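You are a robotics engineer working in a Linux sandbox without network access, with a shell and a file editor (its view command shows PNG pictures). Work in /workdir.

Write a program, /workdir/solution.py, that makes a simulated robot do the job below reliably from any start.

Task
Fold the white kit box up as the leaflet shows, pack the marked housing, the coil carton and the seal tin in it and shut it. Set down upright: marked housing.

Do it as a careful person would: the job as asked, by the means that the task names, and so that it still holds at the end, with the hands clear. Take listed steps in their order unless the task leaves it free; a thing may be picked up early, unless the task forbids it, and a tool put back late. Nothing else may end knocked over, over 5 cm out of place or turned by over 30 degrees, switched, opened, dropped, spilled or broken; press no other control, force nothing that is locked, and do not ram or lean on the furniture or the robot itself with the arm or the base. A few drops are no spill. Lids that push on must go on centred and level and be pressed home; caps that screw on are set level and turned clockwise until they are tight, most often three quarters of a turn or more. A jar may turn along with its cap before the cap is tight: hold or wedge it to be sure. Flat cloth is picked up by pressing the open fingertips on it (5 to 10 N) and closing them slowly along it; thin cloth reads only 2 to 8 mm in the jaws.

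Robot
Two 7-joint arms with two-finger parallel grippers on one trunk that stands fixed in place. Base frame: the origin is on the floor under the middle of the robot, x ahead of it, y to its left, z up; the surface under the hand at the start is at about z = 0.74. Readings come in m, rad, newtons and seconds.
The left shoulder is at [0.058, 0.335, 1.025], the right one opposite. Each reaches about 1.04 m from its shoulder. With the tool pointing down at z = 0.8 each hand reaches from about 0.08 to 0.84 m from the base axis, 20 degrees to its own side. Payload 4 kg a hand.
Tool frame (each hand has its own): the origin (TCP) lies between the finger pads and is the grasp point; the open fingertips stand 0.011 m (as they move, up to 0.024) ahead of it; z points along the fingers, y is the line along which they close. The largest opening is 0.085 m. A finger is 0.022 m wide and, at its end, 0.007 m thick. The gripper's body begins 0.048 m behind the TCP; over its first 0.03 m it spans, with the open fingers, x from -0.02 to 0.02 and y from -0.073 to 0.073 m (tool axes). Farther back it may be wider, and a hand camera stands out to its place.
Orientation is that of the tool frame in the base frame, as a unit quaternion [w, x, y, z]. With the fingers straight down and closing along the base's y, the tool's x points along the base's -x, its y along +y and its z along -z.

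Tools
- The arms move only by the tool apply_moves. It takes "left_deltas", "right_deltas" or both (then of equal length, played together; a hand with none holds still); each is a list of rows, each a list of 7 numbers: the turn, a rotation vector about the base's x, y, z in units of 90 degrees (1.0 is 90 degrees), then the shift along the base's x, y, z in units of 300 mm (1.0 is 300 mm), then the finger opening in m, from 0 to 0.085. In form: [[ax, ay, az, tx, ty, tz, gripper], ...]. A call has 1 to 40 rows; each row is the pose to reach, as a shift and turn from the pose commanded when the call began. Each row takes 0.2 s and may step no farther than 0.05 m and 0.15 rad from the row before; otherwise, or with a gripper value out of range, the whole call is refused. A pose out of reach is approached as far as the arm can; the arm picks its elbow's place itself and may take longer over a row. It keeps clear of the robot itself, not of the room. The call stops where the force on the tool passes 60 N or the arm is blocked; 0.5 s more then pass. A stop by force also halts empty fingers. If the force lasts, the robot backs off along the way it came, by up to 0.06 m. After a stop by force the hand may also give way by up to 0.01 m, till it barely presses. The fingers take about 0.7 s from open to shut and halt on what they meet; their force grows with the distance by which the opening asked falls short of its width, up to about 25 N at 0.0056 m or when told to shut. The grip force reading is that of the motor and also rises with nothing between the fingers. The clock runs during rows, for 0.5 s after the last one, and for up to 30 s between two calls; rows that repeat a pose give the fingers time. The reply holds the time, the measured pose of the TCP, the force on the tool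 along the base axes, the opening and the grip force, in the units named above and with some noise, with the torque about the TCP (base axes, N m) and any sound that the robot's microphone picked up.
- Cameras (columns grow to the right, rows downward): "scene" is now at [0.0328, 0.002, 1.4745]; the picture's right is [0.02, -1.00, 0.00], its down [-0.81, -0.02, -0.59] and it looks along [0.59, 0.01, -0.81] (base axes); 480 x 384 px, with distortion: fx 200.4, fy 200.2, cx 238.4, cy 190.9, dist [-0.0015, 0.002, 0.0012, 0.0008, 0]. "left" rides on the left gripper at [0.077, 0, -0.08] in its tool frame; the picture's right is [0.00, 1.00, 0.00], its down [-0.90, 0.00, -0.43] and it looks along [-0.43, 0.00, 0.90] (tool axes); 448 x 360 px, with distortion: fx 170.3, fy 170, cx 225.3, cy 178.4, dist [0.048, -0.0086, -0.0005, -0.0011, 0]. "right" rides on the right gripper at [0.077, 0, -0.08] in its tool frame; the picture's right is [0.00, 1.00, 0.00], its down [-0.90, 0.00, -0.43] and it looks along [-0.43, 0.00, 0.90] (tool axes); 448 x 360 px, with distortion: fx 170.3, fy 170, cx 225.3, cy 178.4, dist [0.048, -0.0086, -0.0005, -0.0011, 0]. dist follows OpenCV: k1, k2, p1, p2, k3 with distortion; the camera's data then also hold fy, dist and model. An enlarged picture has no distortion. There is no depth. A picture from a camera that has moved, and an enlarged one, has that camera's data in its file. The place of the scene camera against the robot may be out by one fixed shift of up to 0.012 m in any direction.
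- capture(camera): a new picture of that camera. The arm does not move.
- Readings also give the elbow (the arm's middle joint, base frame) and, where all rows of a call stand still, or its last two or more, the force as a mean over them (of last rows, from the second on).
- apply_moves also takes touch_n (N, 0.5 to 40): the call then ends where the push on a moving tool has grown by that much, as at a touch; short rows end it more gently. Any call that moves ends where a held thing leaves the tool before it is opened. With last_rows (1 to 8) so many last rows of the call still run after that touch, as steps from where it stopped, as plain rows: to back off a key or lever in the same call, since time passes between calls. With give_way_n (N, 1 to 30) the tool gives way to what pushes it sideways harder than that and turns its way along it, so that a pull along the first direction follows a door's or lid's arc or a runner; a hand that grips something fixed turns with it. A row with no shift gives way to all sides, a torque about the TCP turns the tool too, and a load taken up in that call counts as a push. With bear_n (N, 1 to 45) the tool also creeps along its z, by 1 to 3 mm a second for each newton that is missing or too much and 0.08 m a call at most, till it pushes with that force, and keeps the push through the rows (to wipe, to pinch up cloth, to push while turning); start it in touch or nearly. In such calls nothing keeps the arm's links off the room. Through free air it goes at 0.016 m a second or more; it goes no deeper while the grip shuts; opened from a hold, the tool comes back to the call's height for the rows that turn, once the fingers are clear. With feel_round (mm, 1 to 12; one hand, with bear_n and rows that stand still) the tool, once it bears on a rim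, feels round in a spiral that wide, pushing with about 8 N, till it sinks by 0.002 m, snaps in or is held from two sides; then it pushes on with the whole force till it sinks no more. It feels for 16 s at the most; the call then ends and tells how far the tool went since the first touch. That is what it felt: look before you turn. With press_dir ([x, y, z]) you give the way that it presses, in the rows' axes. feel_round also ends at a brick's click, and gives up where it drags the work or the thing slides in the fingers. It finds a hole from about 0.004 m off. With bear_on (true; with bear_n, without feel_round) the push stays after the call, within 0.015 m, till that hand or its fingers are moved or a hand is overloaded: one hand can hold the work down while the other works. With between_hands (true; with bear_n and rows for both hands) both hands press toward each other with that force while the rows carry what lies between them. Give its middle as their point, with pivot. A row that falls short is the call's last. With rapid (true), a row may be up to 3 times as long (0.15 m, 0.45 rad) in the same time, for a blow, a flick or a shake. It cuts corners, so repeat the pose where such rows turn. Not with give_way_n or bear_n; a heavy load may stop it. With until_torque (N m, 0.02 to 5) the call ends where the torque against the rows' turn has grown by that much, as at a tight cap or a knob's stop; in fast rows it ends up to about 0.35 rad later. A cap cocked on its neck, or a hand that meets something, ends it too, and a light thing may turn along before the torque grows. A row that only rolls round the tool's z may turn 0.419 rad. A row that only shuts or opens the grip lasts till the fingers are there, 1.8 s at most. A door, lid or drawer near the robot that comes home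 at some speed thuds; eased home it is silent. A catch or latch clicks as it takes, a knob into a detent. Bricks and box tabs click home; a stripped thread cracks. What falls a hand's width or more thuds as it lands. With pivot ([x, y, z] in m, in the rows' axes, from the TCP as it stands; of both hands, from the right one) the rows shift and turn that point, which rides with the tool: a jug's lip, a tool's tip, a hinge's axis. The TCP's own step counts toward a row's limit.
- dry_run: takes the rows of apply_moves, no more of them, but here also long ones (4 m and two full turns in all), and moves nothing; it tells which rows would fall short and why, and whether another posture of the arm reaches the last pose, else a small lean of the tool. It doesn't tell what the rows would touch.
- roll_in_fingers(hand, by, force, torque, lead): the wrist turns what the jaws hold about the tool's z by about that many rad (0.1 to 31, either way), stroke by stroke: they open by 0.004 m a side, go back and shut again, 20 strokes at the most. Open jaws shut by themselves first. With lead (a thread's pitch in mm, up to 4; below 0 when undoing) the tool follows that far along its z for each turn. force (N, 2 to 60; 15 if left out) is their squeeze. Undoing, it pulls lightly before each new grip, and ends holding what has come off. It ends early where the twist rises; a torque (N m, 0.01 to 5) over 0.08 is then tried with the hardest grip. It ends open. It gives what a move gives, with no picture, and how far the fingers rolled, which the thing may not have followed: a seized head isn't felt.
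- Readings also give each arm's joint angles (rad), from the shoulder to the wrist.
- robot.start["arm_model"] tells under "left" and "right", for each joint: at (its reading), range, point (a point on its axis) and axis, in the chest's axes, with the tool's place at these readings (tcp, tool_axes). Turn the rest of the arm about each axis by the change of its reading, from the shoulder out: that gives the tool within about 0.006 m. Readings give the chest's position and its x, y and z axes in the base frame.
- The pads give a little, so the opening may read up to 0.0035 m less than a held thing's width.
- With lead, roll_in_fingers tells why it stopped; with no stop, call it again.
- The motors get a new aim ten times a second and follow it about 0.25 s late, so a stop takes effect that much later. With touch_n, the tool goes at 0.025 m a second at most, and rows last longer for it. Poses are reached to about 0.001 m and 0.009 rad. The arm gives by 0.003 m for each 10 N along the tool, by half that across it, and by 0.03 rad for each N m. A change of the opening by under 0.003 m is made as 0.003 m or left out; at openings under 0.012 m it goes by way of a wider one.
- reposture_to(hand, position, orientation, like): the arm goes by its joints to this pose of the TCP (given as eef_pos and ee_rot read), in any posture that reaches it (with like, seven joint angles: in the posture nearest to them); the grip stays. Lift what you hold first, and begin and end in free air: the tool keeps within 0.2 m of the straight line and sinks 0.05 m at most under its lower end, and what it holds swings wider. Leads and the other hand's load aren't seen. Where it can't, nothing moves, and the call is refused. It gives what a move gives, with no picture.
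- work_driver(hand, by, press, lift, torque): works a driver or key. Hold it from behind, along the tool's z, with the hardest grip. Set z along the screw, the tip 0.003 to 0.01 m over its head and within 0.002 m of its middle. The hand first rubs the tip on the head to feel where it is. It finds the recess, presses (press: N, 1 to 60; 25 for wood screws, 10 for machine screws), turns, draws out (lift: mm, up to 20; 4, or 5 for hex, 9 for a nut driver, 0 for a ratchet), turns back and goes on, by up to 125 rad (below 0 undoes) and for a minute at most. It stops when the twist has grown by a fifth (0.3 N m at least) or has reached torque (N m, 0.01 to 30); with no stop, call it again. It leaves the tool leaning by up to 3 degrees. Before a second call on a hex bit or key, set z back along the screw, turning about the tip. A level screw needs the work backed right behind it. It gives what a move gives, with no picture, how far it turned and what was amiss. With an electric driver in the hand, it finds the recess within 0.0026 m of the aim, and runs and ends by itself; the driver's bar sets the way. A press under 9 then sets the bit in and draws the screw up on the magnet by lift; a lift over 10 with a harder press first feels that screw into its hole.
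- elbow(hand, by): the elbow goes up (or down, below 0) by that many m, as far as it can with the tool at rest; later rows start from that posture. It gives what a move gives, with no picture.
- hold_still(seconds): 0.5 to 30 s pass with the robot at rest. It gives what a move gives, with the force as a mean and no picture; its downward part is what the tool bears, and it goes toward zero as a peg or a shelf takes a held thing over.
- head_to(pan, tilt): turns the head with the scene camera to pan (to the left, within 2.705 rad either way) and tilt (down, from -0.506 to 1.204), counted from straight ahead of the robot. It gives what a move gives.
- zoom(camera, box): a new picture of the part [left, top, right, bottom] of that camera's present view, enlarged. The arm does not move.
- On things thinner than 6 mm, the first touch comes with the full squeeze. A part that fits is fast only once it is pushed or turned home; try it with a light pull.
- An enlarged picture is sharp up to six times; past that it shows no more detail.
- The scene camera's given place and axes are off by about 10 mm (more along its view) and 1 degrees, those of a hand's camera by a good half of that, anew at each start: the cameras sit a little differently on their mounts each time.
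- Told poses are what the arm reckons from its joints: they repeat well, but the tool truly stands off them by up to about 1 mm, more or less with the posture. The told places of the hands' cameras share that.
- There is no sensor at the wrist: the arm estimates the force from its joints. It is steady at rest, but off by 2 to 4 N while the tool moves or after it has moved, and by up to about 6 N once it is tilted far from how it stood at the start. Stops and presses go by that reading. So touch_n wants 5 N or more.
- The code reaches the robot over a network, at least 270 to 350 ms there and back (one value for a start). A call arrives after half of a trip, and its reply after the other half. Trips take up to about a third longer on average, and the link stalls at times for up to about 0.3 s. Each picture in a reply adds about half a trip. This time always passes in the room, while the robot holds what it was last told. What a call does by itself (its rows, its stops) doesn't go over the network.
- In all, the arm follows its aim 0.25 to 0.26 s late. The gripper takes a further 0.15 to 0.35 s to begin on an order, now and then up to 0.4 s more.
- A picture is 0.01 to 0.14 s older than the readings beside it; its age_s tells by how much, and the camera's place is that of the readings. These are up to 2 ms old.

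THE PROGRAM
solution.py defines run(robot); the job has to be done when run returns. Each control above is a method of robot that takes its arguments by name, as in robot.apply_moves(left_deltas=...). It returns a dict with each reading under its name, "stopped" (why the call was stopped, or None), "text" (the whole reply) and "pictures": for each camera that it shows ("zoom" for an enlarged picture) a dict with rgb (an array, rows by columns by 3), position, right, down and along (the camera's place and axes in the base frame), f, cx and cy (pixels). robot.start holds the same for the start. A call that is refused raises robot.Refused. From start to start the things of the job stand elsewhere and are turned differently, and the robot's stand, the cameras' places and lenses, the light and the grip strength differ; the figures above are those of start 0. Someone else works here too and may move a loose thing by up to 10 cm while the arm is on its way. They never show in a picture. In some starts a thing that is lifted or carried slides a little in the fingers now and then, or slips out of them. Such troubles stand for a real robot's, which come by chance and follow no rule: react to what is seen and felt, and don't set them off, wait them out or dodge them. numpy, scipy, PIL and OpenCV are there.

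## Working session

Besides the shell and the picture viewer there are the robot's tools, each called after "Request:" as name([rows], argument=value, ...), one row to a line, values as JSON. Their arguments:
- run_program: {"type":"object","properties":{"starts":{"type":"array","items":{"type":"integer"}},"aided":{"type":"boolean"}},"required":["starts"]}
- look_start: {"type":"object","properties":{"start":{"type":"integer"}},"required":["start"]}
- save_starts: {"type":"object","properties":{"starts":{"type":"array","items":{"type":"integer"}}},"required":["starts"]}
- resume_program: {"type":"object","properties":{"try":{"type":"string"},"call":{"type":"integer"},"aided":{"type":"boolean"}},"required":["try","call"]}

Start 0 reads:
t: 0.0
left_eef_pos: [0.4954, 0.2237, 1.0548]
left_ee_rot: [0.0, 0.0, 1.0, 0.0]
left_wrist_force: [0.0, 0.0, 0.0]
left_torque: [0.0, 0.0, 0.0]
left_gripper_width: 0.0853
left_grasp_force: 0.2
left_joint angles: [-0.438, 0.588, -1.194, 1.393, 0.545, 1.517, 2.421]
left_elbow: [0.263, 0.4361, 1.3779]
right_eef_pos: [0.4334, -0.1532, 1.0761]
right_ee_rot: [0.001, 0.0, 1.0, -0.001]
right_wrist_force: [0.0, 0.0, 0.0]
right_torque: [0.0, 0.0, 0.0]
right_gripper_width: 0.0853
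right_grasp_force: 0.0
right_joint angles: [-0.087, 0.328, -0.744, 1.457, 0.223, 1.442, 2.484]
right_elbow: [0.1899, -0.349, 1.4239]
chest position: [0.0, 0.0, 1.0249]
chest axes: [[1.0, 0.0, 0.0], [0.0, 1.0, 0.0], [0.0, 0.0, 1.0]]
head pan, tilt: [0.023, 0.944]
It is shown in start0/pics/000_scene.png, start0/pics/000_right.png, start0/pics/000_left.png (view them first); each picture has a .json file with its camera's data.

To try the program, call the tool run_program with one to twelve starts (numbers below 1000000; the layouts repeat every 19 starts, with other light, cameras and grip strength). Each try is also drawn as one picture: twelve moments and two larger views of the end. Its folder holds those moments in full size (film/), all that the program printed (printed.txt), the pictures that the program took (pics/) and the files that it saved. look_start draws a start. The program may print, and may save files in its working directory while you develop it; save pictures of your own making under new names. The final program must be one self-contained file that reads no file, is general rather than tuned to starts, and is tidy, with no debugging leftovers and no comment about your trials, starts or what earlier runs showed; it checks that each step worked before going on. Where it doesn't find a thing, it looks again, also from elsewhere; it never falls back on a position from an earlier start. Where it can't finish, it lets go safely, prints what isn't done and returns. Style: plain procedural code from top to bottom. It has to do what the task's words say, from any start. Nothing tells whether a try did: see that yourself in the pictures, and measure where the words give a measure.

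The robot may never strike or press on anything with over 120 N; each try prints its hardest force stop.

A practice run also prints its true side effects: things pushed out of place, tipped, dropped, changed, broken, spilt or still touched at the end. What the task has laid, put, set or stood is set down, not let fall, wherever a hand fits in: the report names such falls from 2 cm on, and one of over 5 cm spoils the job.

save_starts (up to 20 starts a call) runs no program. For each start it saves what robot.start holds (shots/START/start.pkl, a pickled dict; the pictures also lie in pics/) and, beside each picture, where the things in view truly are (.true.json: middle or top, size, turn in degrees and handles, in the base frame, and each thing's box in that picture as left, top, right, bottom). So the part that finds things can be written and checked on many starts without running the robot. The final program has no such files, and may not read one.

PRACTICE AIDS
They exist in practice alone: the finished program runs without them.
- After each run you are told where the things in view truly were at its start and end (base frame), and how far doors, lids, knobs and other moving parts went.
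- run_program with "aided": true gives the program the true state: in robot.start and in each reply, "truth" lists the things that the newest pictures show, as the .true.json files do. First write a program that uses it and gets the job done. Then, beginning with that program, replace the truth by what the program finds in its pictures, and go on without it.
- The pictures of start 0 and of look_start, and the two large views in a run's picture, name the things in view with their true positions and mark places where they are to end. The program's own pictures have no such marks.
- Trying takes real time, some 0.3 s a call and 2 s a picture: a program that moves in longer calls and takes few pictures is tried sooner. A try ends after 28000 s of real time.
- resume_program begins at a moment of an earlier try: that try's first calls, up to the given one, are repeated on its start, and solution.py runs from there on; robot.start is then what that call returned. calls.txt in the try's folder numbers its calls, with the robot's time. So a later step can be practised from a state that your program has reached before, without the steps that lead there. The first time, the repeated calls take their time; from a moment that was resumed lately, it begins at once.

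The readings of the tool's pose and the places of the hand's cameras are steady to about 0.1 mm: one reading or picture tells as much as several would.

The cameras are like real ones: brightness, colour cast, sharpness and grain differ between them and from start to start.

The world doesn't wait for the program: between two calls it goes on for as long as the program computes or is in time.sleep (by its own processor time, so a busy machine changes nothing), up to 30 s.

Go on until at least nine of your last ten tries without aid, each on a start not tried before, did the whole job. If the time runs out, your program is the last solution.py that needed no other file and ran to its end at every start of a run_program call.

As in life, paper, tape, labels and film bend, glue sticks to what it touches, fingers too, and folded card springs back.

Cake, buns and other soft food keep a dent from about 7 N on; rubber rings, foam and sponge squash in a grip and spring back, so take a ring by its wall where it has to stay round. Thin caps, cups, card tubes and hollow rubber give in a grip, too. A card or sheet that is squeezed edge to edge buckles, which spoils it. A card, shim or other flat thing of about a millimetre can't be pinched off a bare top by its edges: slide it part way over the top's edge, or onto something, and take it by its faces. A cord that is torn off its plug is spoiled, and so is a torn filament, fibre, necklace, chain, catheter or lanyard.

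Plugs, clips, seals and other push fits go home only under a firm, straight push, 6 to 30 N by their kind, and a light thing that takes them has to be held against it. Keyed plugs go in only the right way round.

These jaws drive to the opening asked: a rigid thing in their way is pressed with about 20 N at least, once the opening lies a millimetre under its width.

```bash
cd /workdir; ls -laR . | head -50; cat start0/pics/*.json; nproc; free -g; python3 -V
```

```text
.:
total 16
drwxr-xr-x  4 agent agent 4096 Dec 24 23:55 .
drwxr-xr-x 22 root  root  4096 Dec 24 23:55 ..
drwxr-xr-x  2 agent agent 4096 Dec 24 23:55 pics
drwxr-xr-x  3 agent agent 4096 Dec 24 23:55 start0

./pics:
total 8
drwxr-xr-x 2 agent agent 4096 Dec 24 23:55 .
drwxr-xr-x 4 agent agent 4096 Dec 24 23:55 ..

./start0:
total 12
drwxr-xr-x 3 agent agent 4096 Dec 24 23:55 .
drwxr-xr-x 4 agent agent 4096 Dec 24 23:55 ..
drwxr-xr-x 2 agent agent 4096 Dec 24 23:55 pics

./start0/pics:
total 732
drwxr-xr-x 2 agent agent   4096 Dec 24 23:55 .
drwxr-xr-x 3 agent agent   4096 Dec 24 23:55 ..
-rw-r--r-- 1 agent agent    274 Jan  1  1970 000_left.json
-rw-r--r-- 1 agent agent 209140 Jan  1  1970 000_left.png
-rw-r--r-- 1 agent agent    276 Jan  1  1970 000_right.json
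-rw-r--r-- 1 agent agent 265431 Jan  1  1970 000_right.png
-rw-r--r-- 1 agent agent    273 Jan  1  1970 000_scene.json
-rw-r--r-- 1 agent agent 249841 Jan  1  1970 000_scene.png
{"position": [0.4183, 0.2239, 1.1352], "right": [-0.0008, 1.0, 0.0003], "down": [0.9025, 0.0005, 0.4306], "along": [0.4306, 0.0005, -0.9025], "f": 170.3, "cx": 225.3, "cy": 178.4, "fy": 170.0, "dist": [0.048, -0.0086, -0.0005, -0.0011, 0], "model": "radial", "age_s": 0.084}{"position": [0.3572, -0.1537, 1.1555], "right": [-0.0014, 1.0, -0.001], "down": [0.9023, 0.0017, 0.4312], "along": [0.4312, -0.0002, -0.9023], "f": 170.3, "cx": 225.3, "cy": 178.4, "fy": 170.0, "dist": [0.048, -0.0086, -0.0005, -0.0011, 0], "model": "radial", "age_s": 0.099}{"position": [0.0328, 0.002, 1.4745], "right": [0.023, -0.9997, 0.0], "down": [-0.8102, -0.0186, -0.5858], "along": [0.5857, 0.0135, -0.8104], "f": 200.4, "cx": 238.4, "cy": 190.9, "fy": 200.2, "dist": [-0.0015, 0.002, 0.0012, 0.0008, 0], "model": "radial", "age_s": 0.093}2
               total        used        free      shared  buff/cache   available
Mem:               3           0           3           0           0           3
Swap:              0           0           0
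Python 3.13.15
```

View /workdir/start0/pics/000_scene.png

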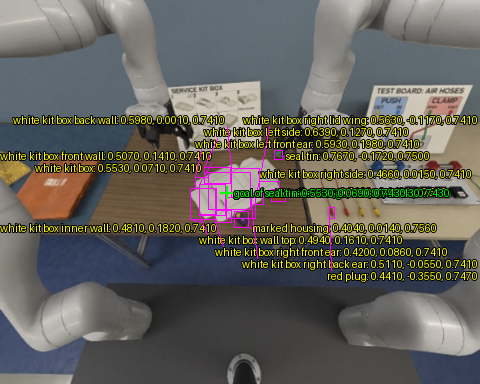

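View /workdir/start0/pics/000_right.png

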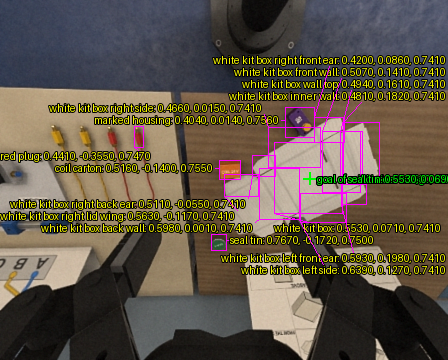

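View /workdir/start0/pics/000_left.png

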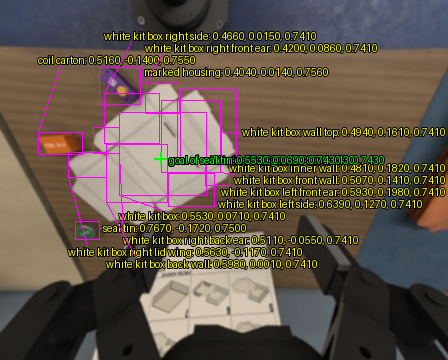

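Request:
save_starts(starts=[0,1,2,3,4,5,6,7,8,9,10,11,12,13,14,15,16,17,18])

```text
shots/0: start.pkl, pics/000_scene.true.json, pics/000_right.true.json, pics/000_left.true.json
shots/1: start.pkl, pics/000_scene.true.json, pics/000_right.true.json, pics/000_left.true.json
shots/2: start.pkl, pics/000_scene.true.json, pics/000_right.true.json, pics/000_left.true.json
shots/3: start.pkl, pics/000_scene.true.json, pics/000_right.true.json, pics/000_left.true.json
shots/4: start.pkl, pics/000_scene.true.json, pics/000_right.true.json, pics/000_left.true.json
shots/5: start.pkl, pics/000_scene.true.json, pics/000_right.true.json, pics/000_left.true.json
shots/6: start.pkl, pics/000_scene.true.json, pics/000_right.true.json, pics/000_left.true.json
shots/7: start.pkl, pics/000_scene.true.json, pics/000_right.true.json, pics/000_left.true.json
shots/8: start.pkl, pics/000_scene.true.json, pics/000_right.true.json, pics/000_left.true.json
shots/9: start.pkl, pics/000_scene.true.json, pics/000_right.true.json, pics/000_left.true.json
shots/10: start.pkl, pics/000_scene.true.json, pics/000_right.true.json, pics/000_left.true.json
shots/11: start.pkl, pics/000_scene.true.json, pics/000_right.true.json, pics/000_left.true.json
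shots/12: start.pkl, pics/000_scene.true.json, pics/000_right.true.json, pics/000_left.true.json
shots/13: start.pkl, pics/000_scene.true.json, pics/000_right.true.json, pics/000_left.true.json
shots/14: start.pkl, pics/000_scene.true.json, pics/000_right.true.json, pics/000_left.true.json
shots/15: start.pkl, pics/000_scene.true.json, pics/000_right.true.json, pics/000_left.true.json
shots/16: start.pkl, pics/000_scene.true.json, pics/000_right.true.json, pics/000_left.true.json
shots/17: start.pkl, pics/000_scene.true.json, pics/000_right.true.json, pics/000_left.true.json
shots/18: start.pkl, pics/000_scene.true.json, pics/000_right.true.json, pics/000_left.true.json
```

```bash
cd /workdir; ls shots/0 shots/0/pics; cat shots/0/pics/000_scene.true.json; echo; cat shots/0/pics/000_left.true.json; python3 -c "
import pickle
s=pickle.load(open('shots/0/start.pkl','rb'))
for k,v in s.items():
    if k=='pictures':
        for c,p in v.items():
            print(c,{a:(b if a!='rgb' else b.shape) for a,b in p.items()})
    else: print(k,':',v)
"; pip list 2>/dev/null
```

```text
shots/0:
pics
start.pkl

shots/0/pics:
000_left.json
000_left.png
000_left.true.json
000_right.json
000_right.png
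000_right.true.json
000_scene.json
000_scene.png
000_scene.true.json
{"time_s": 0.0, "things": [{"name": "white kit box", "centre": [0.553, 0.071, 0.741], "size": [0.163, 0.123, 0.003], "yaw": -147.0, "tilt": 0, "foot_top_z": [0.74, 0.743], "box": [208, 172, 250, 209]}, {"name": "marked housing", "centre": [0.404, 0.014, 0.756], "size": [0.06, 0.028, 0.032], "yaw": -137.0, "tilt": 0, "foot_top_z": [0.74, 0.772], "box": [234, 211, 248, 227]}, {"name": "white kit box inside", "top": [0.553, 0.069, 0.743], "size": [0.136, 0.086], "yaw": -147.0}, {"name": "coil carton", "centre": [0.516, -0.14, 0.755], "size": [0.05, 0.036, 0.03], "yaw": 95.0, "tilt": 0, "foot_top_z": [0.74, 0.77], "box": [271, 189, 285, 201]}, {"name": "seal tin", "centre": [0.767, -0.172, 0.75], "size": [0.048, 0.048, 0.021], "yaw": -65.0, "tilt": 0, "foot_top_z": [0.74, 0.761], "box": [274, 150, 282, 159]}, {"name": "white kit box inner wall", "centre": [0.481, 0.182, 0.741], "handles": [[0.474, 0.193, 0.741]], "moves": "turns", "axis": [0.84, 0.54, 0.0], "pivot": [0.492, 0.164, 0.741], "now": 0.0, "shut_open": [90.0, 0.0], "box": [190, 188, 215, 219]}, {"name": "white kit box wall top", "centre": [0.494, 0.161, 0.741], "moves": "turns", "axis": [0.84, 0.54, 0.0], "pivot": [0.496, 0.158, 0.741], "now": -0.0, "shut_open": [90.0, 0.0], "box": [199, 188, 216, 214]}, {"name": "white kit box front wall", "centre": [0.507, 0.141, 0.741], "moves": "turns", "axis": [0.84, 0.54, 0.0], "pivot": [0.519, 0.122, 0.741], "now": -0.0, "shut_open": [90.0, 0.0], "box": [199, 184, 225, 215]}, {"name": "white kit box left front ear", "centre": [0.593, 0.198, 0.741], "handles": [[0.574, 0.211, 0.741]], "moves": "turns", "axis": [0.84, 0.54, 0.0], "pivot": [0.608, 0.176, 0.741], "now": -0.0, "shut_open": [90.0, 0.0], "box": [195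, 177, 208, 188]}, {"name": "white kit box right front ear", "centre": [0.42, 0.086, 0.741], "handles": [[0.412, 0.106, 0.741]], "moves": "turns", "axis": [0.84, 0.54, 0.0], "pivot": [0.434, 0.063, 0.741], "now": -0.0, "shut_open": [90.0, 0.0], "box": [215, 210, 231, 222]}, {"name": "white kit box right back ear", "centre": [0.511, -0.055, 0.741], "handles": [[0.524, -0.068, 0.741]], "moves": "turns", "axis": [-0.84, -0.54, 0.0], "pivot": [0.497, -0.035, 0.741], "now": 0.0, "shut_open": [90.0, 0.0], "box": [251, 193, 263, 204]}, {"name": "white kit box left side", "centre": [0.639, 0.127, 0.741], "moves": "turns", "axis": [0.54, -0.84, 0.0], "pivot": [0.621, 0.115, 0.741], "now": 0.0, "shut_open": [90.0, 0.0], "box": [204, 167, 230, 183]}, {"name": "white kit box right lid wing", "centre": [0.563, -0.117, 0.741], "handles": [[0.559, -0.132, 0.741]], "moves": "turns", "axis": [-0.54, 0.84, 0.0], "pivot": [0.575, -0.107, 0.741], "now": 0.0, "shut_open": [90.0, 0.0], "box": [259, 181, 279, 193]}, {"name": "white kit box right side", "centre": [0.466, 0.015, 0.741], "moves": "turns", "axis": [-0.54, 0.84, 0.0], "pivot": [0.484, 0.026, 0.741], "now": 0.0, "shut_open": [90.0, 0.0], "box": [226, 197, 255, 218]}, {"name": "red plug", "centre": [0.441, -0.355, 0.747], "size": [0.016, 0.014, 0.047], "yaw": -90.0, "tilt": 90, "foot_top_z": [0.74, 0.754], "box": [329, 207, 334, 218]}, {"name": "white kit box back wall", "centre": [0.598, 0.001, 0.741], "moves": "turns", "axis": [-0.84, -0.54, 0.0], "pivot": [0.586, 0.019, 0.741], "now": -0.0, "shut_open": [90.0, 0.0], "box": [231, 168, 259, 197]}]}
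{"time_s": 0.0, "things": [{"name": "white kit box", "centre": [0.553, 0.071, 0.741], "size": [0.163, 0.123, 0.003], "yaw": -147.0, "tilt": 0, "foot_top_z": [0.74, 0.743], "box": [119, 112, 206, 195]}, {"name": "marked housing", "centre": [0.404, 0.014, 0.756], "size": [0.06, 0.028, 0.032], "yaw": -137.0, "tilt": 0, "foot_top_z": [0.74, 0.772], "box": [99, 67, 140, 104]}, {"name": "white kit box inside", "top": [0.553, 0.069, 0.743], "size": [0.136, 0.086], "yaw": -147.0}, {"name": "coil carton", "centre": [0.516, -0.14, 0.755], "size": [0.05, 0.036, 0.03], "yaw": 95.0, "tilt": 0, "foot_top_z": [0.74, 0.77], "box": [38, 132, 82, 154]}, {"name": "seal tin", "centre": [0.767, -0.172, 0.75], "size": [0.048, 0.048, 0.021], "yaw": -65.0, "tilt": 0, "foot_top_z": [0.74, 0.761], "box": [75, 221, 99, 239]}, {"name": "white kit box inner wall", "centre": [0.481, 0.182, 0.741], "handles": [[0.474, 0.193, 0.741]], "moves": "turns", "axis": [0.84, 0.54, 0.0], "pivot": [0.492, 0.164, 0.741], "now": 0.0, "shut_open": [90.0, 0.0], "box": [180, 89, 236, 161]}, {"name": "white kit box wall top", "centre": [0.494, 0.161, 0.741], "moves": "turns", "axis": [0.84, 0.54, 0.0], "pivot": [0.496, 0.158, 0.741], "now": -0.0, "shut_open": [90.0, 0.0], "box": [177, 100, 221, 163]}, {"name": "white kit box front wall", "centre": [0.507, 0.141, 0.741], "moves": "turns", "axis": [0.84, 0.54, 0.0], "pivot": [0.519, 0.122, 0.741], "now": -0.0, "shut_open": [90.0, 0.0], "box": [161, 100, 220, 172]}, {"name": "white kit box left front ear", "centre": [0.593, 0.198, 0.741], "handles": [[0.574, 0.211, 0.741]], "moves": "turns", "axis": [0.84, 0.54, 0.0], "pivot": [0.608, 0.176, 0.741], "now": -0.0, "shut_open": [90.0, 0.0], "box": [205, 163, 229, 185]}, {"name": "white kit box right front ear", "centre": [0.42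, 0.086, 0.741], "handles": [[0.412, 0.106, 0.741]], "moves": "turns", "axis": [0.84, 0.54, 0.0], "pivot": [0.434, 0.063, 0.741], "now": -0.0, "shut_open": [90.0, 0.0], "box": [145, 83, 179, 113]}, {"name": "white kit box right back ear", "centre": [0.511, -0.055, 0.741], "handles": [[0.524, -0.068, 0.741]], "moves": "turns", "axis": [-0.84, -0.54, 0.0], "pivot": [0.497, -0.035, 0.741], "now": 0.0, "shut_open": [90.0, 0.0], "box": [93, 127, 119, 153]}, {"name": "white kit box left side", "centre": [0.639, 0.127, 0.741], "moves": "turns", "axis": [0.54, -0.84, 0.0], "pivot": [0.621, 0.115, 0.741], "now": 0.0, "shut_open": [90.0, 0.0], "box": [168, 173, 214, 206]}, {"name": "white kit box right lid wing", "centre": [0.563, -0.117, 0.741], "handles": [[0.559, -0.132, 0.741]], "moves": "turns", "axis": [-0.54, 0.84, 0.0], "pivot": [0.575, -0.107, 0.741], "now": 0.0, "shut_open": [90.0, 0.0], "box": [68, 152, 106, 177]}, {"name": "white kit box right side", "centre": [0.466, 0.015, 0.741], "moves": "turns", "axis": [-0.54, 0.84, 0.0], "pivot": [0.484, 0.026, 0.741], "now": 0.0, "shut_open": [90.0, 0.0], "box": [104, 93, 159, 143]}, {"name": "red plug", "centre": [0.441, -0.355, 0.747], "size": [0.016, 0.014, 0.047], "yaw": -90.0, "tilt": 90, "foot_top_z": [0.74, 0.754]}, {"name": "white kit box back wall", "centre": [0.598, 0.001, 0.741], "moves": "turns", "axis": [-0.84, -0.54, 0.0], "pivot": [0.586, 0.019, 0.741], "now": -0.0, "shut_open": [90.0, 0.0], "box": [106, 144, 167, 202]}]}stopped : None
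text : t: 0.0
left_eef_pos: [0.4954, 0.2237, 1.0548]
left_ee_rot: [0.0, 0.0, 1.0, 0.0]
left_wrist_force: [0.0, 0.0, 0.0]
left_torque: [0.0, 0.0, 0.0]
left_gripper_width: 0.0853
left_grasp_force: 0.2
left_joint angles: [-0.438, 0.588, -1.194, 1.393, 0.545, 1.517, 2.421]
left_elbow: [0.263, 0.4361, 1.3779]
right_eef_pos: [0.4334, -0.1532, 1.0761]
right_ee_rot: [0.001, 0.0, 1.0, -0.001]
right_wrist_force: [0.0, 0.0, 0.0]
right_torque: [0.0, 0.0, 0.0]
right_gripper_width: 0.0853
right_grasp_force: 0.0
right_joint angles: [-0.087, 0.328, -0.744, 1.457, 0.223, 1.442, 2.484]
right_elbow: [0.1899, -0.349, 1.4239]
chest position: [0.0, 0.0, 1.0249]
chest axes: [[1.0, 0.0, 0.0], [0.0, 1.0, 0.0], [0.0, 0.0, 1.0]]
head pan, tilt: [0.023, 0.944]
t : 0.0
left_eef_pos : [0.4954, 0.2237, 1.0548]
left_ee_rot : [0.0, 0.0, 1.0, 0.0]
left_wrist_force : [0.0, 0.0, 0.0]
left_torque : [0.0, 0.0, 0.0]
left_gripper_width : 0.0853
left_grasp_force : 0.2
left_joint angles : [-0.438, 0.588, -1.194, 1.393, 0.545, 1.517, 2.421]
left_elbow : [0.263, 0.4361, 1.3779]
right_eef_pos : [0.4334, -0.1532, 1.0761]
right_ee_rot : [0.001, 0.0, 1.0, -0.001]
right_wrist_force : [0.0, 0.0, 0.0]
right_torque : [0.0, 0.0, 0.0]
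right_gripper_width : 0.0853
right_grasp_force : 0.0
right_joint angles : [-0.087, 0.328, -0.744, 1.457, 0.223, 1.442, 2.484]
right_elbow : [0.1899, -0.349, 1.4239]
chest position : [0.0, 0.0, 1.0249]
chest axes : [[1.0, 0.0, 0.0], [0.0, 1.0, 0.0], [0.0, 0.0, 1.0]]
head pan, tilt : [0.023, 0.944]
scene {'position': array([0.0328, 0.002 , 1.4745]), 'right': array([ 0.023 , -0.9997,  0.    ]), 'down': array([-0.8102, -0.0186, -0.5858]), 'along': array([ 0.5857,  0.0135, -0.8104]), 'f': 200.4, 'cx': 238.4, 'cy': 190.9, 'fy': 200.2, 'dist': array([-0.0015,  0.002 ,  0.0012,  0.0008,  0.    ]), 'model': 'radial', 'age_s': 0.093, 'rgb': (384, 480, 3)}
right {'position': array([ 0.3572, -0.1537,  1.1555]), 'right': array([-0.0014,  1.    , -0.001 ]), 'down': array([0.9023, 0.0017, 0.4312]), 'along': array([ 4.312e-01, -2.000e-04, -9.023e-01]), 'f': 170.3, 'cx': 225.3, 'cy': 178.4, 'fy': 170.0, 'dist': array([ 0.048 , -0.0086, -0.0005, -0.0011,  0.    ]), 'model': 'radial', 'age_s': 0.099, 'rgb': (360, 448, 3)}
left {'position': array([0.4183, 0.2239, 1.1352]), 'right': array([-8.e-04,  1.e+00,  3.e-04]), 'down': array([9.025e-01, 5.000e-04, 4.306e-01]), 'along': array([ 4.306e-01,  5.000e-04, -9.025e-01]), 'f': 170.3, 'cx': 225.3, 'cy': 178.4, 'fy': 170.0, 'dist': array([ 0.048 , -0.0086, -0.0005, -0.0011,  0.    ]), 'model': 'radial', 'age_s': 0.084, 'rgb': (360, 448, 3)}
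arm_model : {'left': {'at': [-0.4386, 0.5887, -1.19468, 1.3933, 0.54384, 1.51617, 2.42025], 'range': [[-3.05433, 3.05433], [-2.19911, 2.19911], [-3.05433, 3.05433], [0.03491, 2.53073], [-3.05433, 3.05433], [-2.04204, 2.04204], [-3.05433, 3.05433]], 'point': [[0.06, 0.33, -0.1284], [0.0577, 0.3349, 0.0], [0.1608, 0.3903, 0.175], [0.2631, 0.4356, 0.3532], [0.4159, 0.294, 0.3452], [0.4952, 0.224, 0.3395], [0.4952, 0.2238, 0.1721]], 'axis': [[0.0, 0.0, -1.0], [-0.4246, 0.9054, 0.0], [0.5028, 0.2358, 0.8316], [0.5443, 0.661, -0.5165], [0.7497, -0.6595, -0.054], [0.6605, 0.7508, 0.0002], [0.0006, -0.0002, -1.0]], 'slides': [False, False, False, False, False, False, False], 'tcp': [0.4953, 0.2238, 0.03], 'tool_axes': [[-1.0, 0.0, -0.0006], [0.0, 1.0, -0.0002], [0.0006, -0.0002, -1.0]]}, 'right': {'at': [-0.08814, 0.32812, -0.74403, 1.45787, 0.2241, 1.44164, 2.4843], 'range': [[-3.05433, 3.05433], [-2.19911, 2.19911], [-3.05433, 3.05433], [0.03491, 2.53073], [-3.05433, 3.05433], [-2.04204, 2.04204], [-3.05433, 3.05433]], 'point': [[0.06, -0.33, -0.1284], [0.0595, -0.3354, 0.0], [0.1265, -0.3477, 0.1992], [0.1904, -0.3486, 0.3997], [0.3503, -0.2172, 0.3742], [0.4333, -0.1528, 0.3605], [0.4334, -0.153, 0.1931]], 'axis': [[0.0, 0.0, 1.0], [0.088, 0.9961, 0.0], [-0.3211, 0.0284, -0.9466], [-0.5739, 0.7893, 0.2183], [-0.7847, -0.6063, 0.129], [-0.6116, 0.7912, -0.0021], [-0.0011, 0.0018, 1.0]], 'slides': [False, False, False, False, False, False, False], 'tcp': [0.4336, -0.1532, 0.051], 'tool_axes': [[-1.0, -0.0008, -0.0011], [-0.0008, 1.0, -0.0018], [0.0011, -0.0018, -1.0]]}}
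```

```bash
cd /workdir; python3 -c "
import json,glob
for s in range(19):
    th={}
    for c in ['scene','left','right']:
        for t in json.load(open(f'shots/{s}/pics/000_{c}.true.json'))['things']:
            th[t['name']]=t
    print('start',s, len(th))
    for n,t in th.items():
        if 'moves' in t: continue
        print('   ',n,t.get('centre',t.get('top')),t.get('size'),t.get('yaw'),t.get('tilt'),t.get('foot_top_z'))
"; python3 -c "
import cv2,numpy as np
ims=[cv2.imread(f'shots/{s}/pics/000_scene.png') for s in range(19)]
ims.append(ims[0]*0)
for k in range(0,20,4*5):
    rows=[np.hstack([cv2.resize(i[60:280,100:380],None,fx=1.4,fy=1.4,interpolation=cv2.INTER_CUBIC) for i in ims[r*5:r*5+5]]) for r in range(4)]
    cv2.imwrite('pics/all_scene.png',np.vstack(rows))
"
```

```text
start 0 16
    white kit box [0.553, 0.071, 0.741] [0.163, 0.123, 0.003] -147.0 0 [0.74, 0.743]
    marked housing [0.404, 0.014, 0.756] [0.06, 0.028, 0.032] -137.0 0 [0.74, 0.772]
    white kit box inside [0.553, 0.069, 0.743] [0.136, 0.086] -147.0 None None
    coil carton [0.516, -0.14, 0.755] [0.05, 0.036, 0.03] 95.0 0 [0.74, 0.77]
    seal tin [0.767, -0.172, 0.75] [0.048, 0.048, 0.021] -65.0 0 [0.74, 0.761]
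    red plug [0.441, -0.355, 0.747] [0.016, 0.014, 0.047] -90.0 90 [0.74, 0.754]
start 1 16
    white kit box [0.336, 0.071, 0.741] [0.163, 0.123, 0.003] -6.0 0 [0.74, 0.743]
    marked housing [0.577, -0.008, 0.756] [0.06, 0.028, 0.032] -132.0 0 [0.74, 0.772]
    white kit box inside [0.336, 0.073, 0.743] [0.136, 0.086] -6.0 None None
    coil carton [0.602, -0.106, 0.755] [0.05, 0.036, 0.03] 51.0 0 [0.74, 0.77]
    seal tin [0.266, -0.133, 0.75] [0.048, 0.048, 0.021] 29.0 0 [0.74, 0.761]
    leaflet [0.757, 0.202, 0.873] [0.42, 0.193, 0.265] -85.0 0 [0.74, 1.005]
start 2 16
    white kit box [0.402, 0.226, 0.741] [0.163, 0.123, 0.003] -9.0 0 [0.74, 0.743]
    marked housing [0.545, -0.005, 0.756] [0.06, 0.028, 0.032] -150.0 0 [0.74, 0.772]
    white kit box inside [0.403, 0.227, 0.743] [0.136, 0.086] -9.0 None None
    coil carton [0.263, 0.018, 0.755] [0.05, 0.036, 0.03] 80.0 0 [0.74, 0.77]
    seal tin [0.271, -0.143, 0.75] [0.048, 0.048, 0.021] 60.0 0 [0.74, 0.761]
    leaflet [0.695, 0.298, 0.873] [0.42, 0.193, 0.265] -85.0 0 [0.74, 1.005]
    red air hose [0.41, -0.335, 0.743] None None None None
start 3 16
    white kit box [0.5, 0.157, 0.741] [0.163, 0.123, 0.003] 58.0 0 [0.74, 0.743]
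    marked housing [0.45, -0.111, 0.756] [0.06, 0.028, 0.032] -99.0 0 [0.74, 0.772]
    white kit box inside [0.498, 0.158, 0.743] [0.136, 0.086] 58.0 None None
    coil carton [0.543, -0.172, 0.755] [0.05, 0.036, 0.03] -146.0 0 [0.74, 0.77]
    seal tin [0.335, -0.075, 0.75] [0.048, 0.048, 0.021] -152.0 0 [0.74, 0.761]
    red air hose [0.46, -0.385, 0.743] None None None None
    red plug [0.341, -0.355, 0.747] [0.016, 0.014, 0.047] -90.0 90 [0.74, 0.754]
start 4 16
    white kit box [0.477, 0.155, 0.741] [0.163, 0.123, 0.003] 5.0 0 [0.74, 0.743]
    marked housing [0.575, -0.14, 0.756] [0.06, 0.028, 0.032] 162.0 0 [0.74, 0.772]
    white kit box inside [0.476, 0.157, 0.743] [0.136, 0.086] 5.0 None None
    coil carton [0.451, -0.23, 0.755] [0.05, 0.036, 0.03] 41.0 0 [0.74, 0.77]
    seal tin [0.35, -0.223, 0.75] [0.048, 0.048, 0.021] 73.0 0 [0.74, 0.761]
    leaflet [0.775, 0.087, 0.873] [0.42, 0.193, 0.265] -86.0 0 [0.74, 1.005]
start 5 15
    white kit box [0.502, 0.044, 0.741] [0.163, 0.123, 0.003] -126.0 0 [0.74, 0.743]
    marked housing [0.545, -0.213, 0.756] [0.06, 0.028, 0.032] -53.0 0 [0.74, 0.772]
    white kit box inside [0.504, 0.043, 0.743] [0.136, 0.086] -126.0 None None
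    coil carton [0.663, -0.235, 0.755] [0.05, 0.036, 0.03] -30.0 0 [0.74, 0.77]
    seal tin [0.441, -0.263, 0.75] [0.048, 0.048, 0.021] 55.0 0 [0.74, 0.761]
    red plug [0.441, -0.515, 0.747] [0.016, 0.014, 0.047] -90.0 90 [0.74, 0.754]
start 6 15
    white kit box [0.4, 0.19, 0.741] [0.163, 0.123, 0.003] 38.0 0 [0.74, 0.743]
    marked housing [0.641, -0.087, 0.756] [0.06, 0.028, 0.032] 68.0 0 [0.74, 0.772]
    white kit box inside [0.399, 0.192, 0.743] [0.136, 0.086] 38.0 None None
    coil carton [0.563, -0.047, 0.755] [0.05, 0.036, 0.03] 69.0 0 [0.74, 0.77]
    seal tin [0.446, -0.07, 0.75] [0.048, 0.048, 0.021] -101.0 0 [0.74, 0.761]
    red air hose [0.46, -0.285, 0.743] None None None None
    red plug [0.341, -0.315, 0.747] [0.016, 0.014, 0.047] -90.0 90 [0.74, 0.754]
start 7 16
    white kit box [0.388, 0.206, 0.741] [0.163, 0.123, 0.003] 20.0 0 [0.74, 0.743]
    marked housing [0.345, -0.037, 0.756] [0.06, 0.028, 0.032] 142.0 0 [0.74, 0.772]
    white kit box inside [0.388, 0.208, 0.743] [0.136, 0.086] 20.0 None None
    coil carton [0.253, 0.061, 0.755] [0.05, 0.036, 0.03] -116.0 0 [0.74, 0.77]
    seal tin [0.575, -0.082, 0.75] [0.048, 0.048, 0.021] -62.0 0 [0.74, 0.761]
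    leaflet [0.725, 0.228, 0.873] [0.42, 0.193, 0.265] -101.0 0 [0.74, 1.005]
start 8 16
    white kit box [0.376, 0.166, 0.741] [0.163, 0.123, 0.003] 175.0 0 [0.74, 0.743]
    marked housing [0.296, -0.182, 0.756] [0.06, 0.028, 0.032] -79.0 0 [0.74, 0.772]
    white kit box inside [0.376, 0.164, 0.743] [0.136, 0.086] 175.0 None None
    coil carton [0.518, -0.124, 0.755] [0.05, 0.036, 0.03] -56.0 0 [0.74, 0.77]
    seal tin [0.439, -0.143, 0.75] [0.048, 0.048, 0.021] -28.0 0 [0.74, 0.761]
    leaflet [0.696, 0.18, 0.873] [0.42, 0.193, 0.265] -103.0 0 [0.74, 1.005]
start 9 16
    white kit box [0.458, 0.259, 0.741] [0.163, 0.123, 0.003] -13.0 0 [0.74, 0.743]
    marked housing [0.495, -0.148, 0.756] [0.06, 0.028, 0.032] -162.0 0 [0.74, 0.772]
    white kit box inside [0.458, 0.261, 0.743] [0.136, 0.086] -13.0 None None
    coil carton [0.524, -0.039, 0.755] [0.05, 0.036, 0.03] 77.0 0 [0.74, 0.77]
    seal tin [0.377, 0.044, 0.75] [0.048, 0.048, 0.021] -128.0 0 [0.74, 0.761]
start 10 16
    white kit box [0.396, 0.129, 0.741] [0.163, 0.123, 0.003] -2.0 0 [0.74, 0.743]
    marked housing [0.517, -0.022, 0.756] [0.06, 0.028, 0.032] -158.0 0 [0.74, 0.772]
    white kit box inside [0.396, 0.131, 0.743] [0.136, 0.086] -2.0 None None
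    coil carton [0.625, -0.094, 0.755] [0.05, 0.036, 0.03] -75.0 0 [0.74, 0.77]
    seal tin [0.287, -0.056, 0.75] [0.048, 0.048, 0.021] -16.0 0 [0.74, 0.761]
    leaflet [0.763, 0.189, 0.873] [0.42, 0.193, 0.265] -94.0 0 [0.74, 1.005]
start 11 16
    white kit box [0.595, 0.2, 0.741] [0.163, 0.123, 0.003] 174.0 0 [0.74, 0.743]
    marked housing [0.618, -0.145, 0.756] [0.06, 0.028, 0.032] 75.0 0 [0.74, 0.772]
    white kit box inside [0.595, 0.198, 0.743] [0.136, 0.086] 174.0 None None
    coil carton [0.535, -0.207, 0.755] [0.05, 0.036, 0.03] 162.0 0 [0.74, 0.77]
    seal tin [0.758, -0.102, 0.75] [0.048, 0.048, 0.021] 20.0 0 [0.74, 0.761]
start 12 16
    white kit box [0.454, 0.152, 0.741] [0.163, 0.123, 0.003] -3.0 0 [0.74, 0.743]
    marked housing [0.461, -0.198, 0.756] [0.06, 0.028, 0.032] 101.0 0 [0.74, 0.772]
    white kit box inside [0.454, 0.153, 0.743] [0.136, 0.086] -3.0 None None
    coil carton [0.374, -0.121, 0.755] [0.05, 0.036, 0.03] 73.0 0 [0.74, 0.77]
    seal tin [0.57, -0.194, 0.75] [0.048, 0.048, 0.021] -49.0 0 [0.74, 0.761]
    leaflet [0.769, 0.034, 0.873] [0.42, 0.193, 0.265] -96.0 0 [0.74, 1.005]
start 13 16
    white kit box [0.398, 0.152, 0.741] [0.163, 0.123, 0.003] 21.0 0 [0.74, 0.743]
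    marked housing [0.637, -0.066, 0.756] [0.06, 0.028, 0.032] 129.0 0 [0.74, 0.772]
    white kit box inside [0.397, 0.154, 0.743] [0.136, 0.086] 21.0 None None
    coil carton [0.49, -0.106, 0.755] [0.05, 0.036, 0.03] -169.0 0 [0.74, 0.77]
    seal tin [0.405, -0.111, 0.75] [0.048, 0.048, 0.021] 32.0 0 [0.74, 0.761]
    leaflet [0.773, 0.239, 0.873] [0.42, 0.193, 0.265] -87.0 0 [0.74, 1.005]
    red air hose [0.46, -0.385, 0.743] None None None None
start 14 16
    white kit box [0.363, 0.138, 0.741] [0.163, 0.123, 0.003] -11.0 0 [0.74, 0.743]
    marked housing [0.266, -0.067, 0.756] [0.06, 0.028, 0.032] -124.0 0 [0.74, 0.772]
    white kit box inside [0.364, 0.14, 0.743] [0.136, 0.086] -11.0 None None
    coil carton [0.356, -0.143, 0.755] [0.05, 0.036, 0.03] -89.0 0 [0.74, 0.77]
    seal tin [0.5, -0.079, 0.75] [0.048, 0.048, 0.021] -103.0 0 [0.74, 0.761]
    leaflet [0.711, 0.123, 0.873] [0.42, 0.193, 0.265] -98.0 0 [0.74, 1.005]
start 15 16
    white kit box [0.504, 0.144, 0.741] [0.163, 0.123, 0.003] -15.0 0 [0.74, 0.743]
    marked housing [0.576, -0.134, 0.756] [0.06, 0.028, 0.032] 166.0 0 [0.74, 0.772]
    white kit box inside [0.504, 0.146, 0.743] [0.136, 0.086] -15.0 None None
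    coil carton [0.414, -0.126, 0.755] [0.05, 0.036, 0.03] -100.0 0 [0.74, 0.77]
    seal tin [0.707, -0.068, 0.75] [0.048, 0.048, 0.021] 133.0 0 [0.74, 0.761]
    red plug [0.441, -0.405, 0.747] [0.016, 0.014, 0.047] -90.0 90 [0.74, 0.754]
start 16 16
    white kit box [0.393, 0.183, 0.741] [0.163, 0.123, 0.003] 24.0 0 [0.74, 0.743]
    marked housing [0.458, -0.136, 0.756] [0.06, 0.028, 0.032] -149.0 0 [0.74, 0.772]
    white kit box inside [0.393, 0.184, 0.743] [0.136, 0.086] 24.0 None None
    coil carton [0.315, -0.153, 0.755] [0.05, 0.036, 0.03] -74.0 0 [0.74, 0.77]
    seal tin [0.46, -0.035, 0.75] [0.048, 0.048, 0.021] -164.0 0 [0.74, 0.761]
start 17 16
    white kit box [0.437, 0.082, 0.741] [0.163, 0.123, 0.003] 18.0 0 [0.74, 0.743]
    marked housing [0.539, -0.159, 0.756] [0.06, 0.028, 0.032] 108.0 0 [0.74, 0.772]
    white kit box inside [0.436, 0.084, 0.743] [0.136, 0.086] 18.0 None None
    coil carton [0.449, -0.184, 0.755] [0.05, 0.036, 0.03] -101.0 0 [0.74, 0.77]
    seal tin [0.314, -0.163, 0.75] [0.048, 0.048, 0.021] -126.0 0 [0.74, 0.761]
    leaflet [0.759, 0.083, 0.873] [0.42, 0.193, 0.265] -96.0 0 [0.74, 1.005]
start 18 16
    white kit box [0.459, 0.2, 0.741] [0.163, 0.123, 0.003] -5.0 0 [0.74, 0.743]
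    marked housing [0.507, -0.115, 0.756] [0.06, 0.028, 0.032] -57.0 0 [0.74, 0.772]
    white kit box inside [0.459, 0.202, 0.743] [0.136, 0.086] -5.0 None None
    coil carton [0.27, -0.12, 0.755] [0.05, 0.036, 0.03] -31.0 0 [0.74, 0.77]
    seal tin [0.331, 0.0, 0.75] [0.048, 0.048, 0.021] 54.0 0 [0.74, 0.761]
    leaflet [0.721, 0.223, 0.873] [0.42, 0.193, 0.265] -91.0 0 [0.74, 1.005]
    red air hose [0.41, -0.335, 0.743] None None None None
```

View /workdir/pics/all_scene.png

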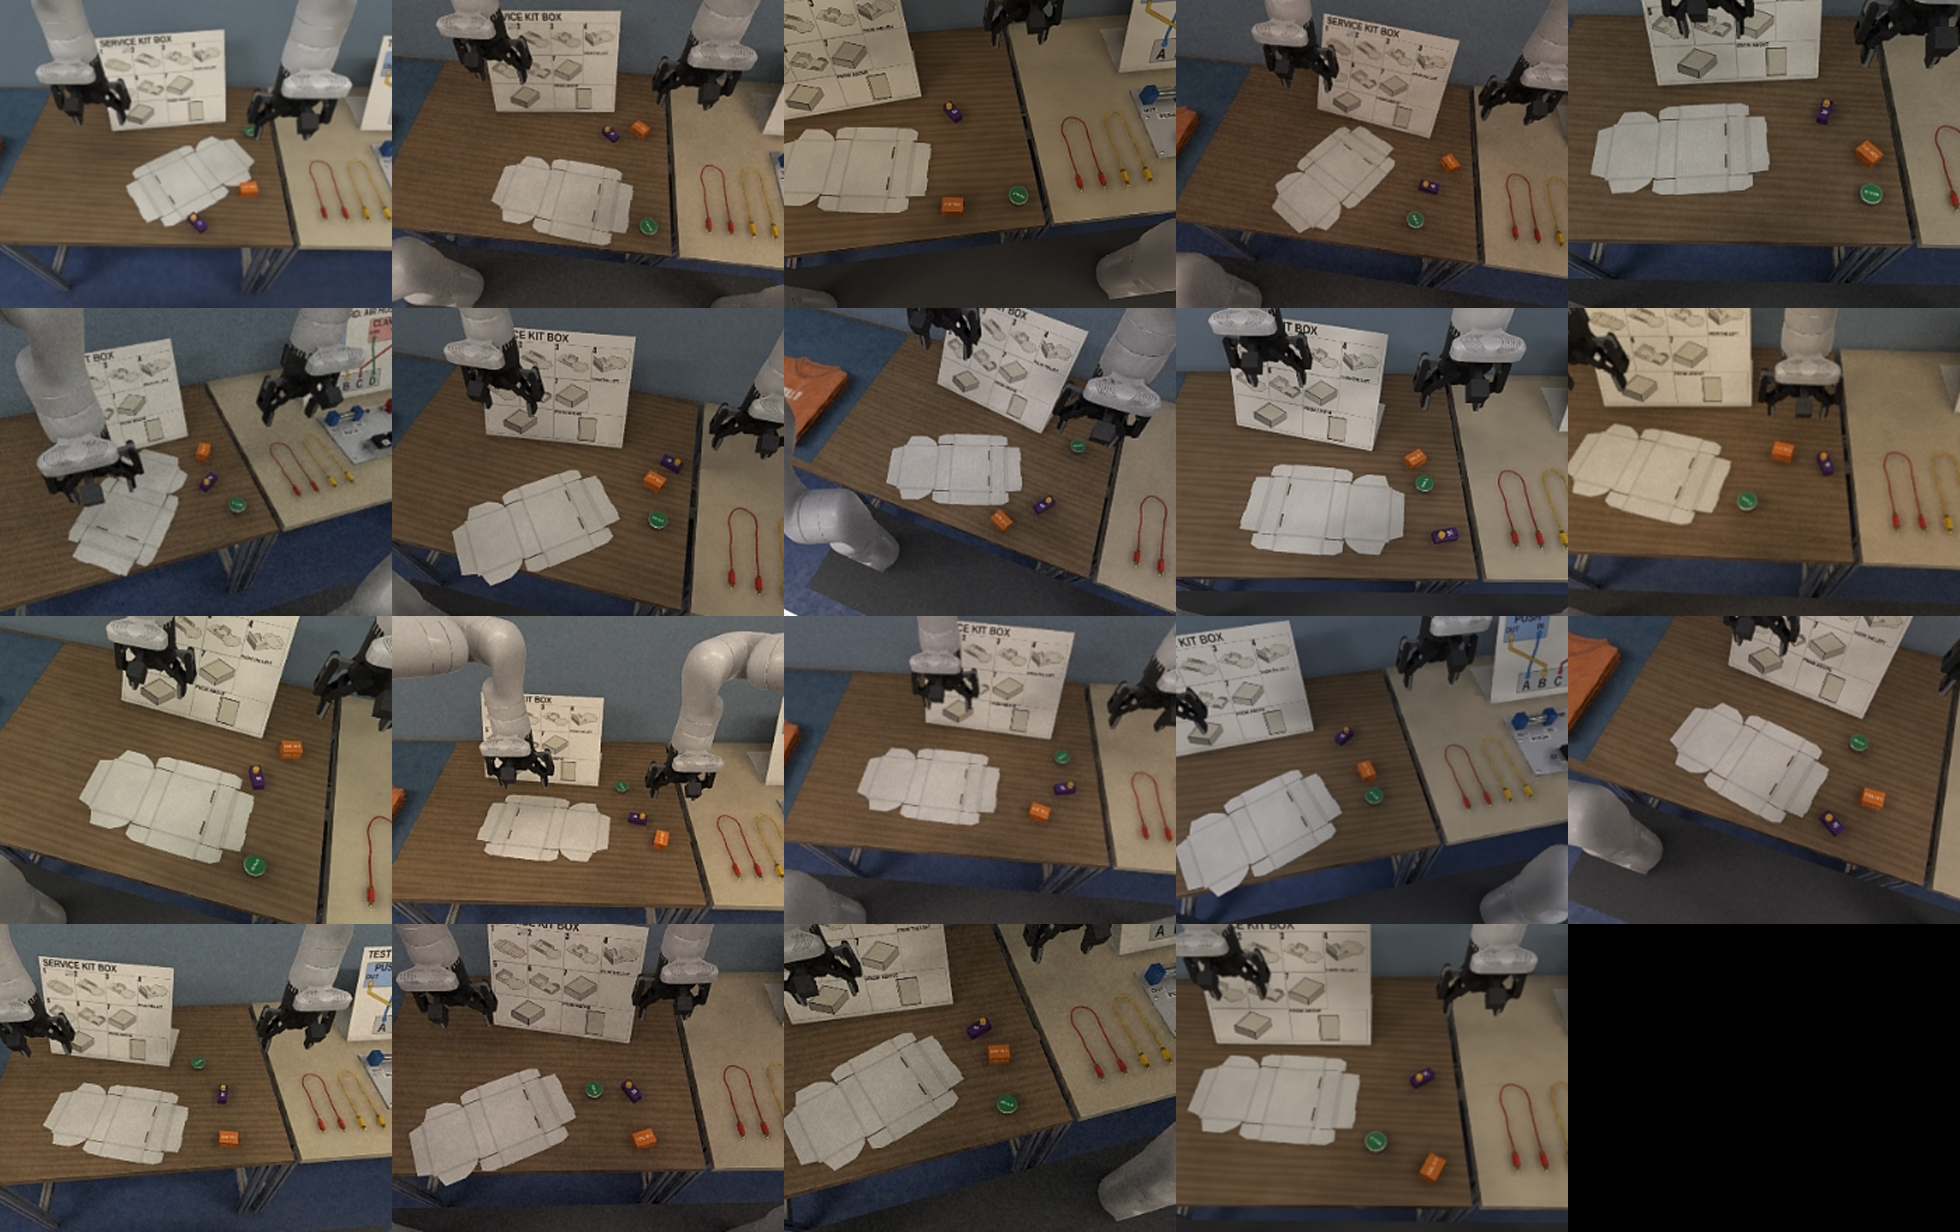

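```bash
cd /workdir; cat > solution.py <<'EOF'
import numpy as np, json
from scipy.spatial.transform import Rotation as Rot
def run(robot):
    print(robot.start.get('truth'))
    n=10
    rows=[[0,0,0,-0.1*(i+1)/n/0.3,0.25*(i+1)/n/0.3,0.05*(i+1)/n/0.3,0.085] for i in range(n)]
    rr=[[0,0,0,-0.1*(i+1)/n/0.3,-0.2*(i+1)/n/0.3,0.05*(i+1)/n/0.3,0.085] for i in range(n)]
    r=robot.apply_moves(left_deltas=rows,right_deltas=rr)
    print(r['text']); print(r.keys(), r['pictures'].keys())
    r=robot.head_to(pan=0.2,tilt=0.75)
    print(r['text'])
    r=robot.capture(camera='scene')
    p=r['pictures']['scene']
    def proj(P):
        d=np.array(P)-p['position']
        return p['cx']+p['f']*d@p['right']/(d@p['along']), p['cy']+p['f']*d@p['down']/(d@p['along'])
    u,v=proj([0.695,0.298,0.873])
    u=int(u);v=int(v)
    print(u,v)
    r=robot.zoom(camera='scene',box=[u-70,v-56,u+70,v+56])
    print(r['text'])
    for du in (-33,33):
        for dv in (-22,22):
            r=robot.zoom(camera='scene',box=[u+du-40,v+dv-32,u+du+40,v+dv+32])
    u,v=proj([0.41,0.27,0.74]);u=int(u);v=int(v)
    r=robot.zoom(camera='scene',box=[u-70,v-56,u+70,v+56])
    for t in r.get('truth',[]): print(t)
EOF
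```

```text
(no output)
```

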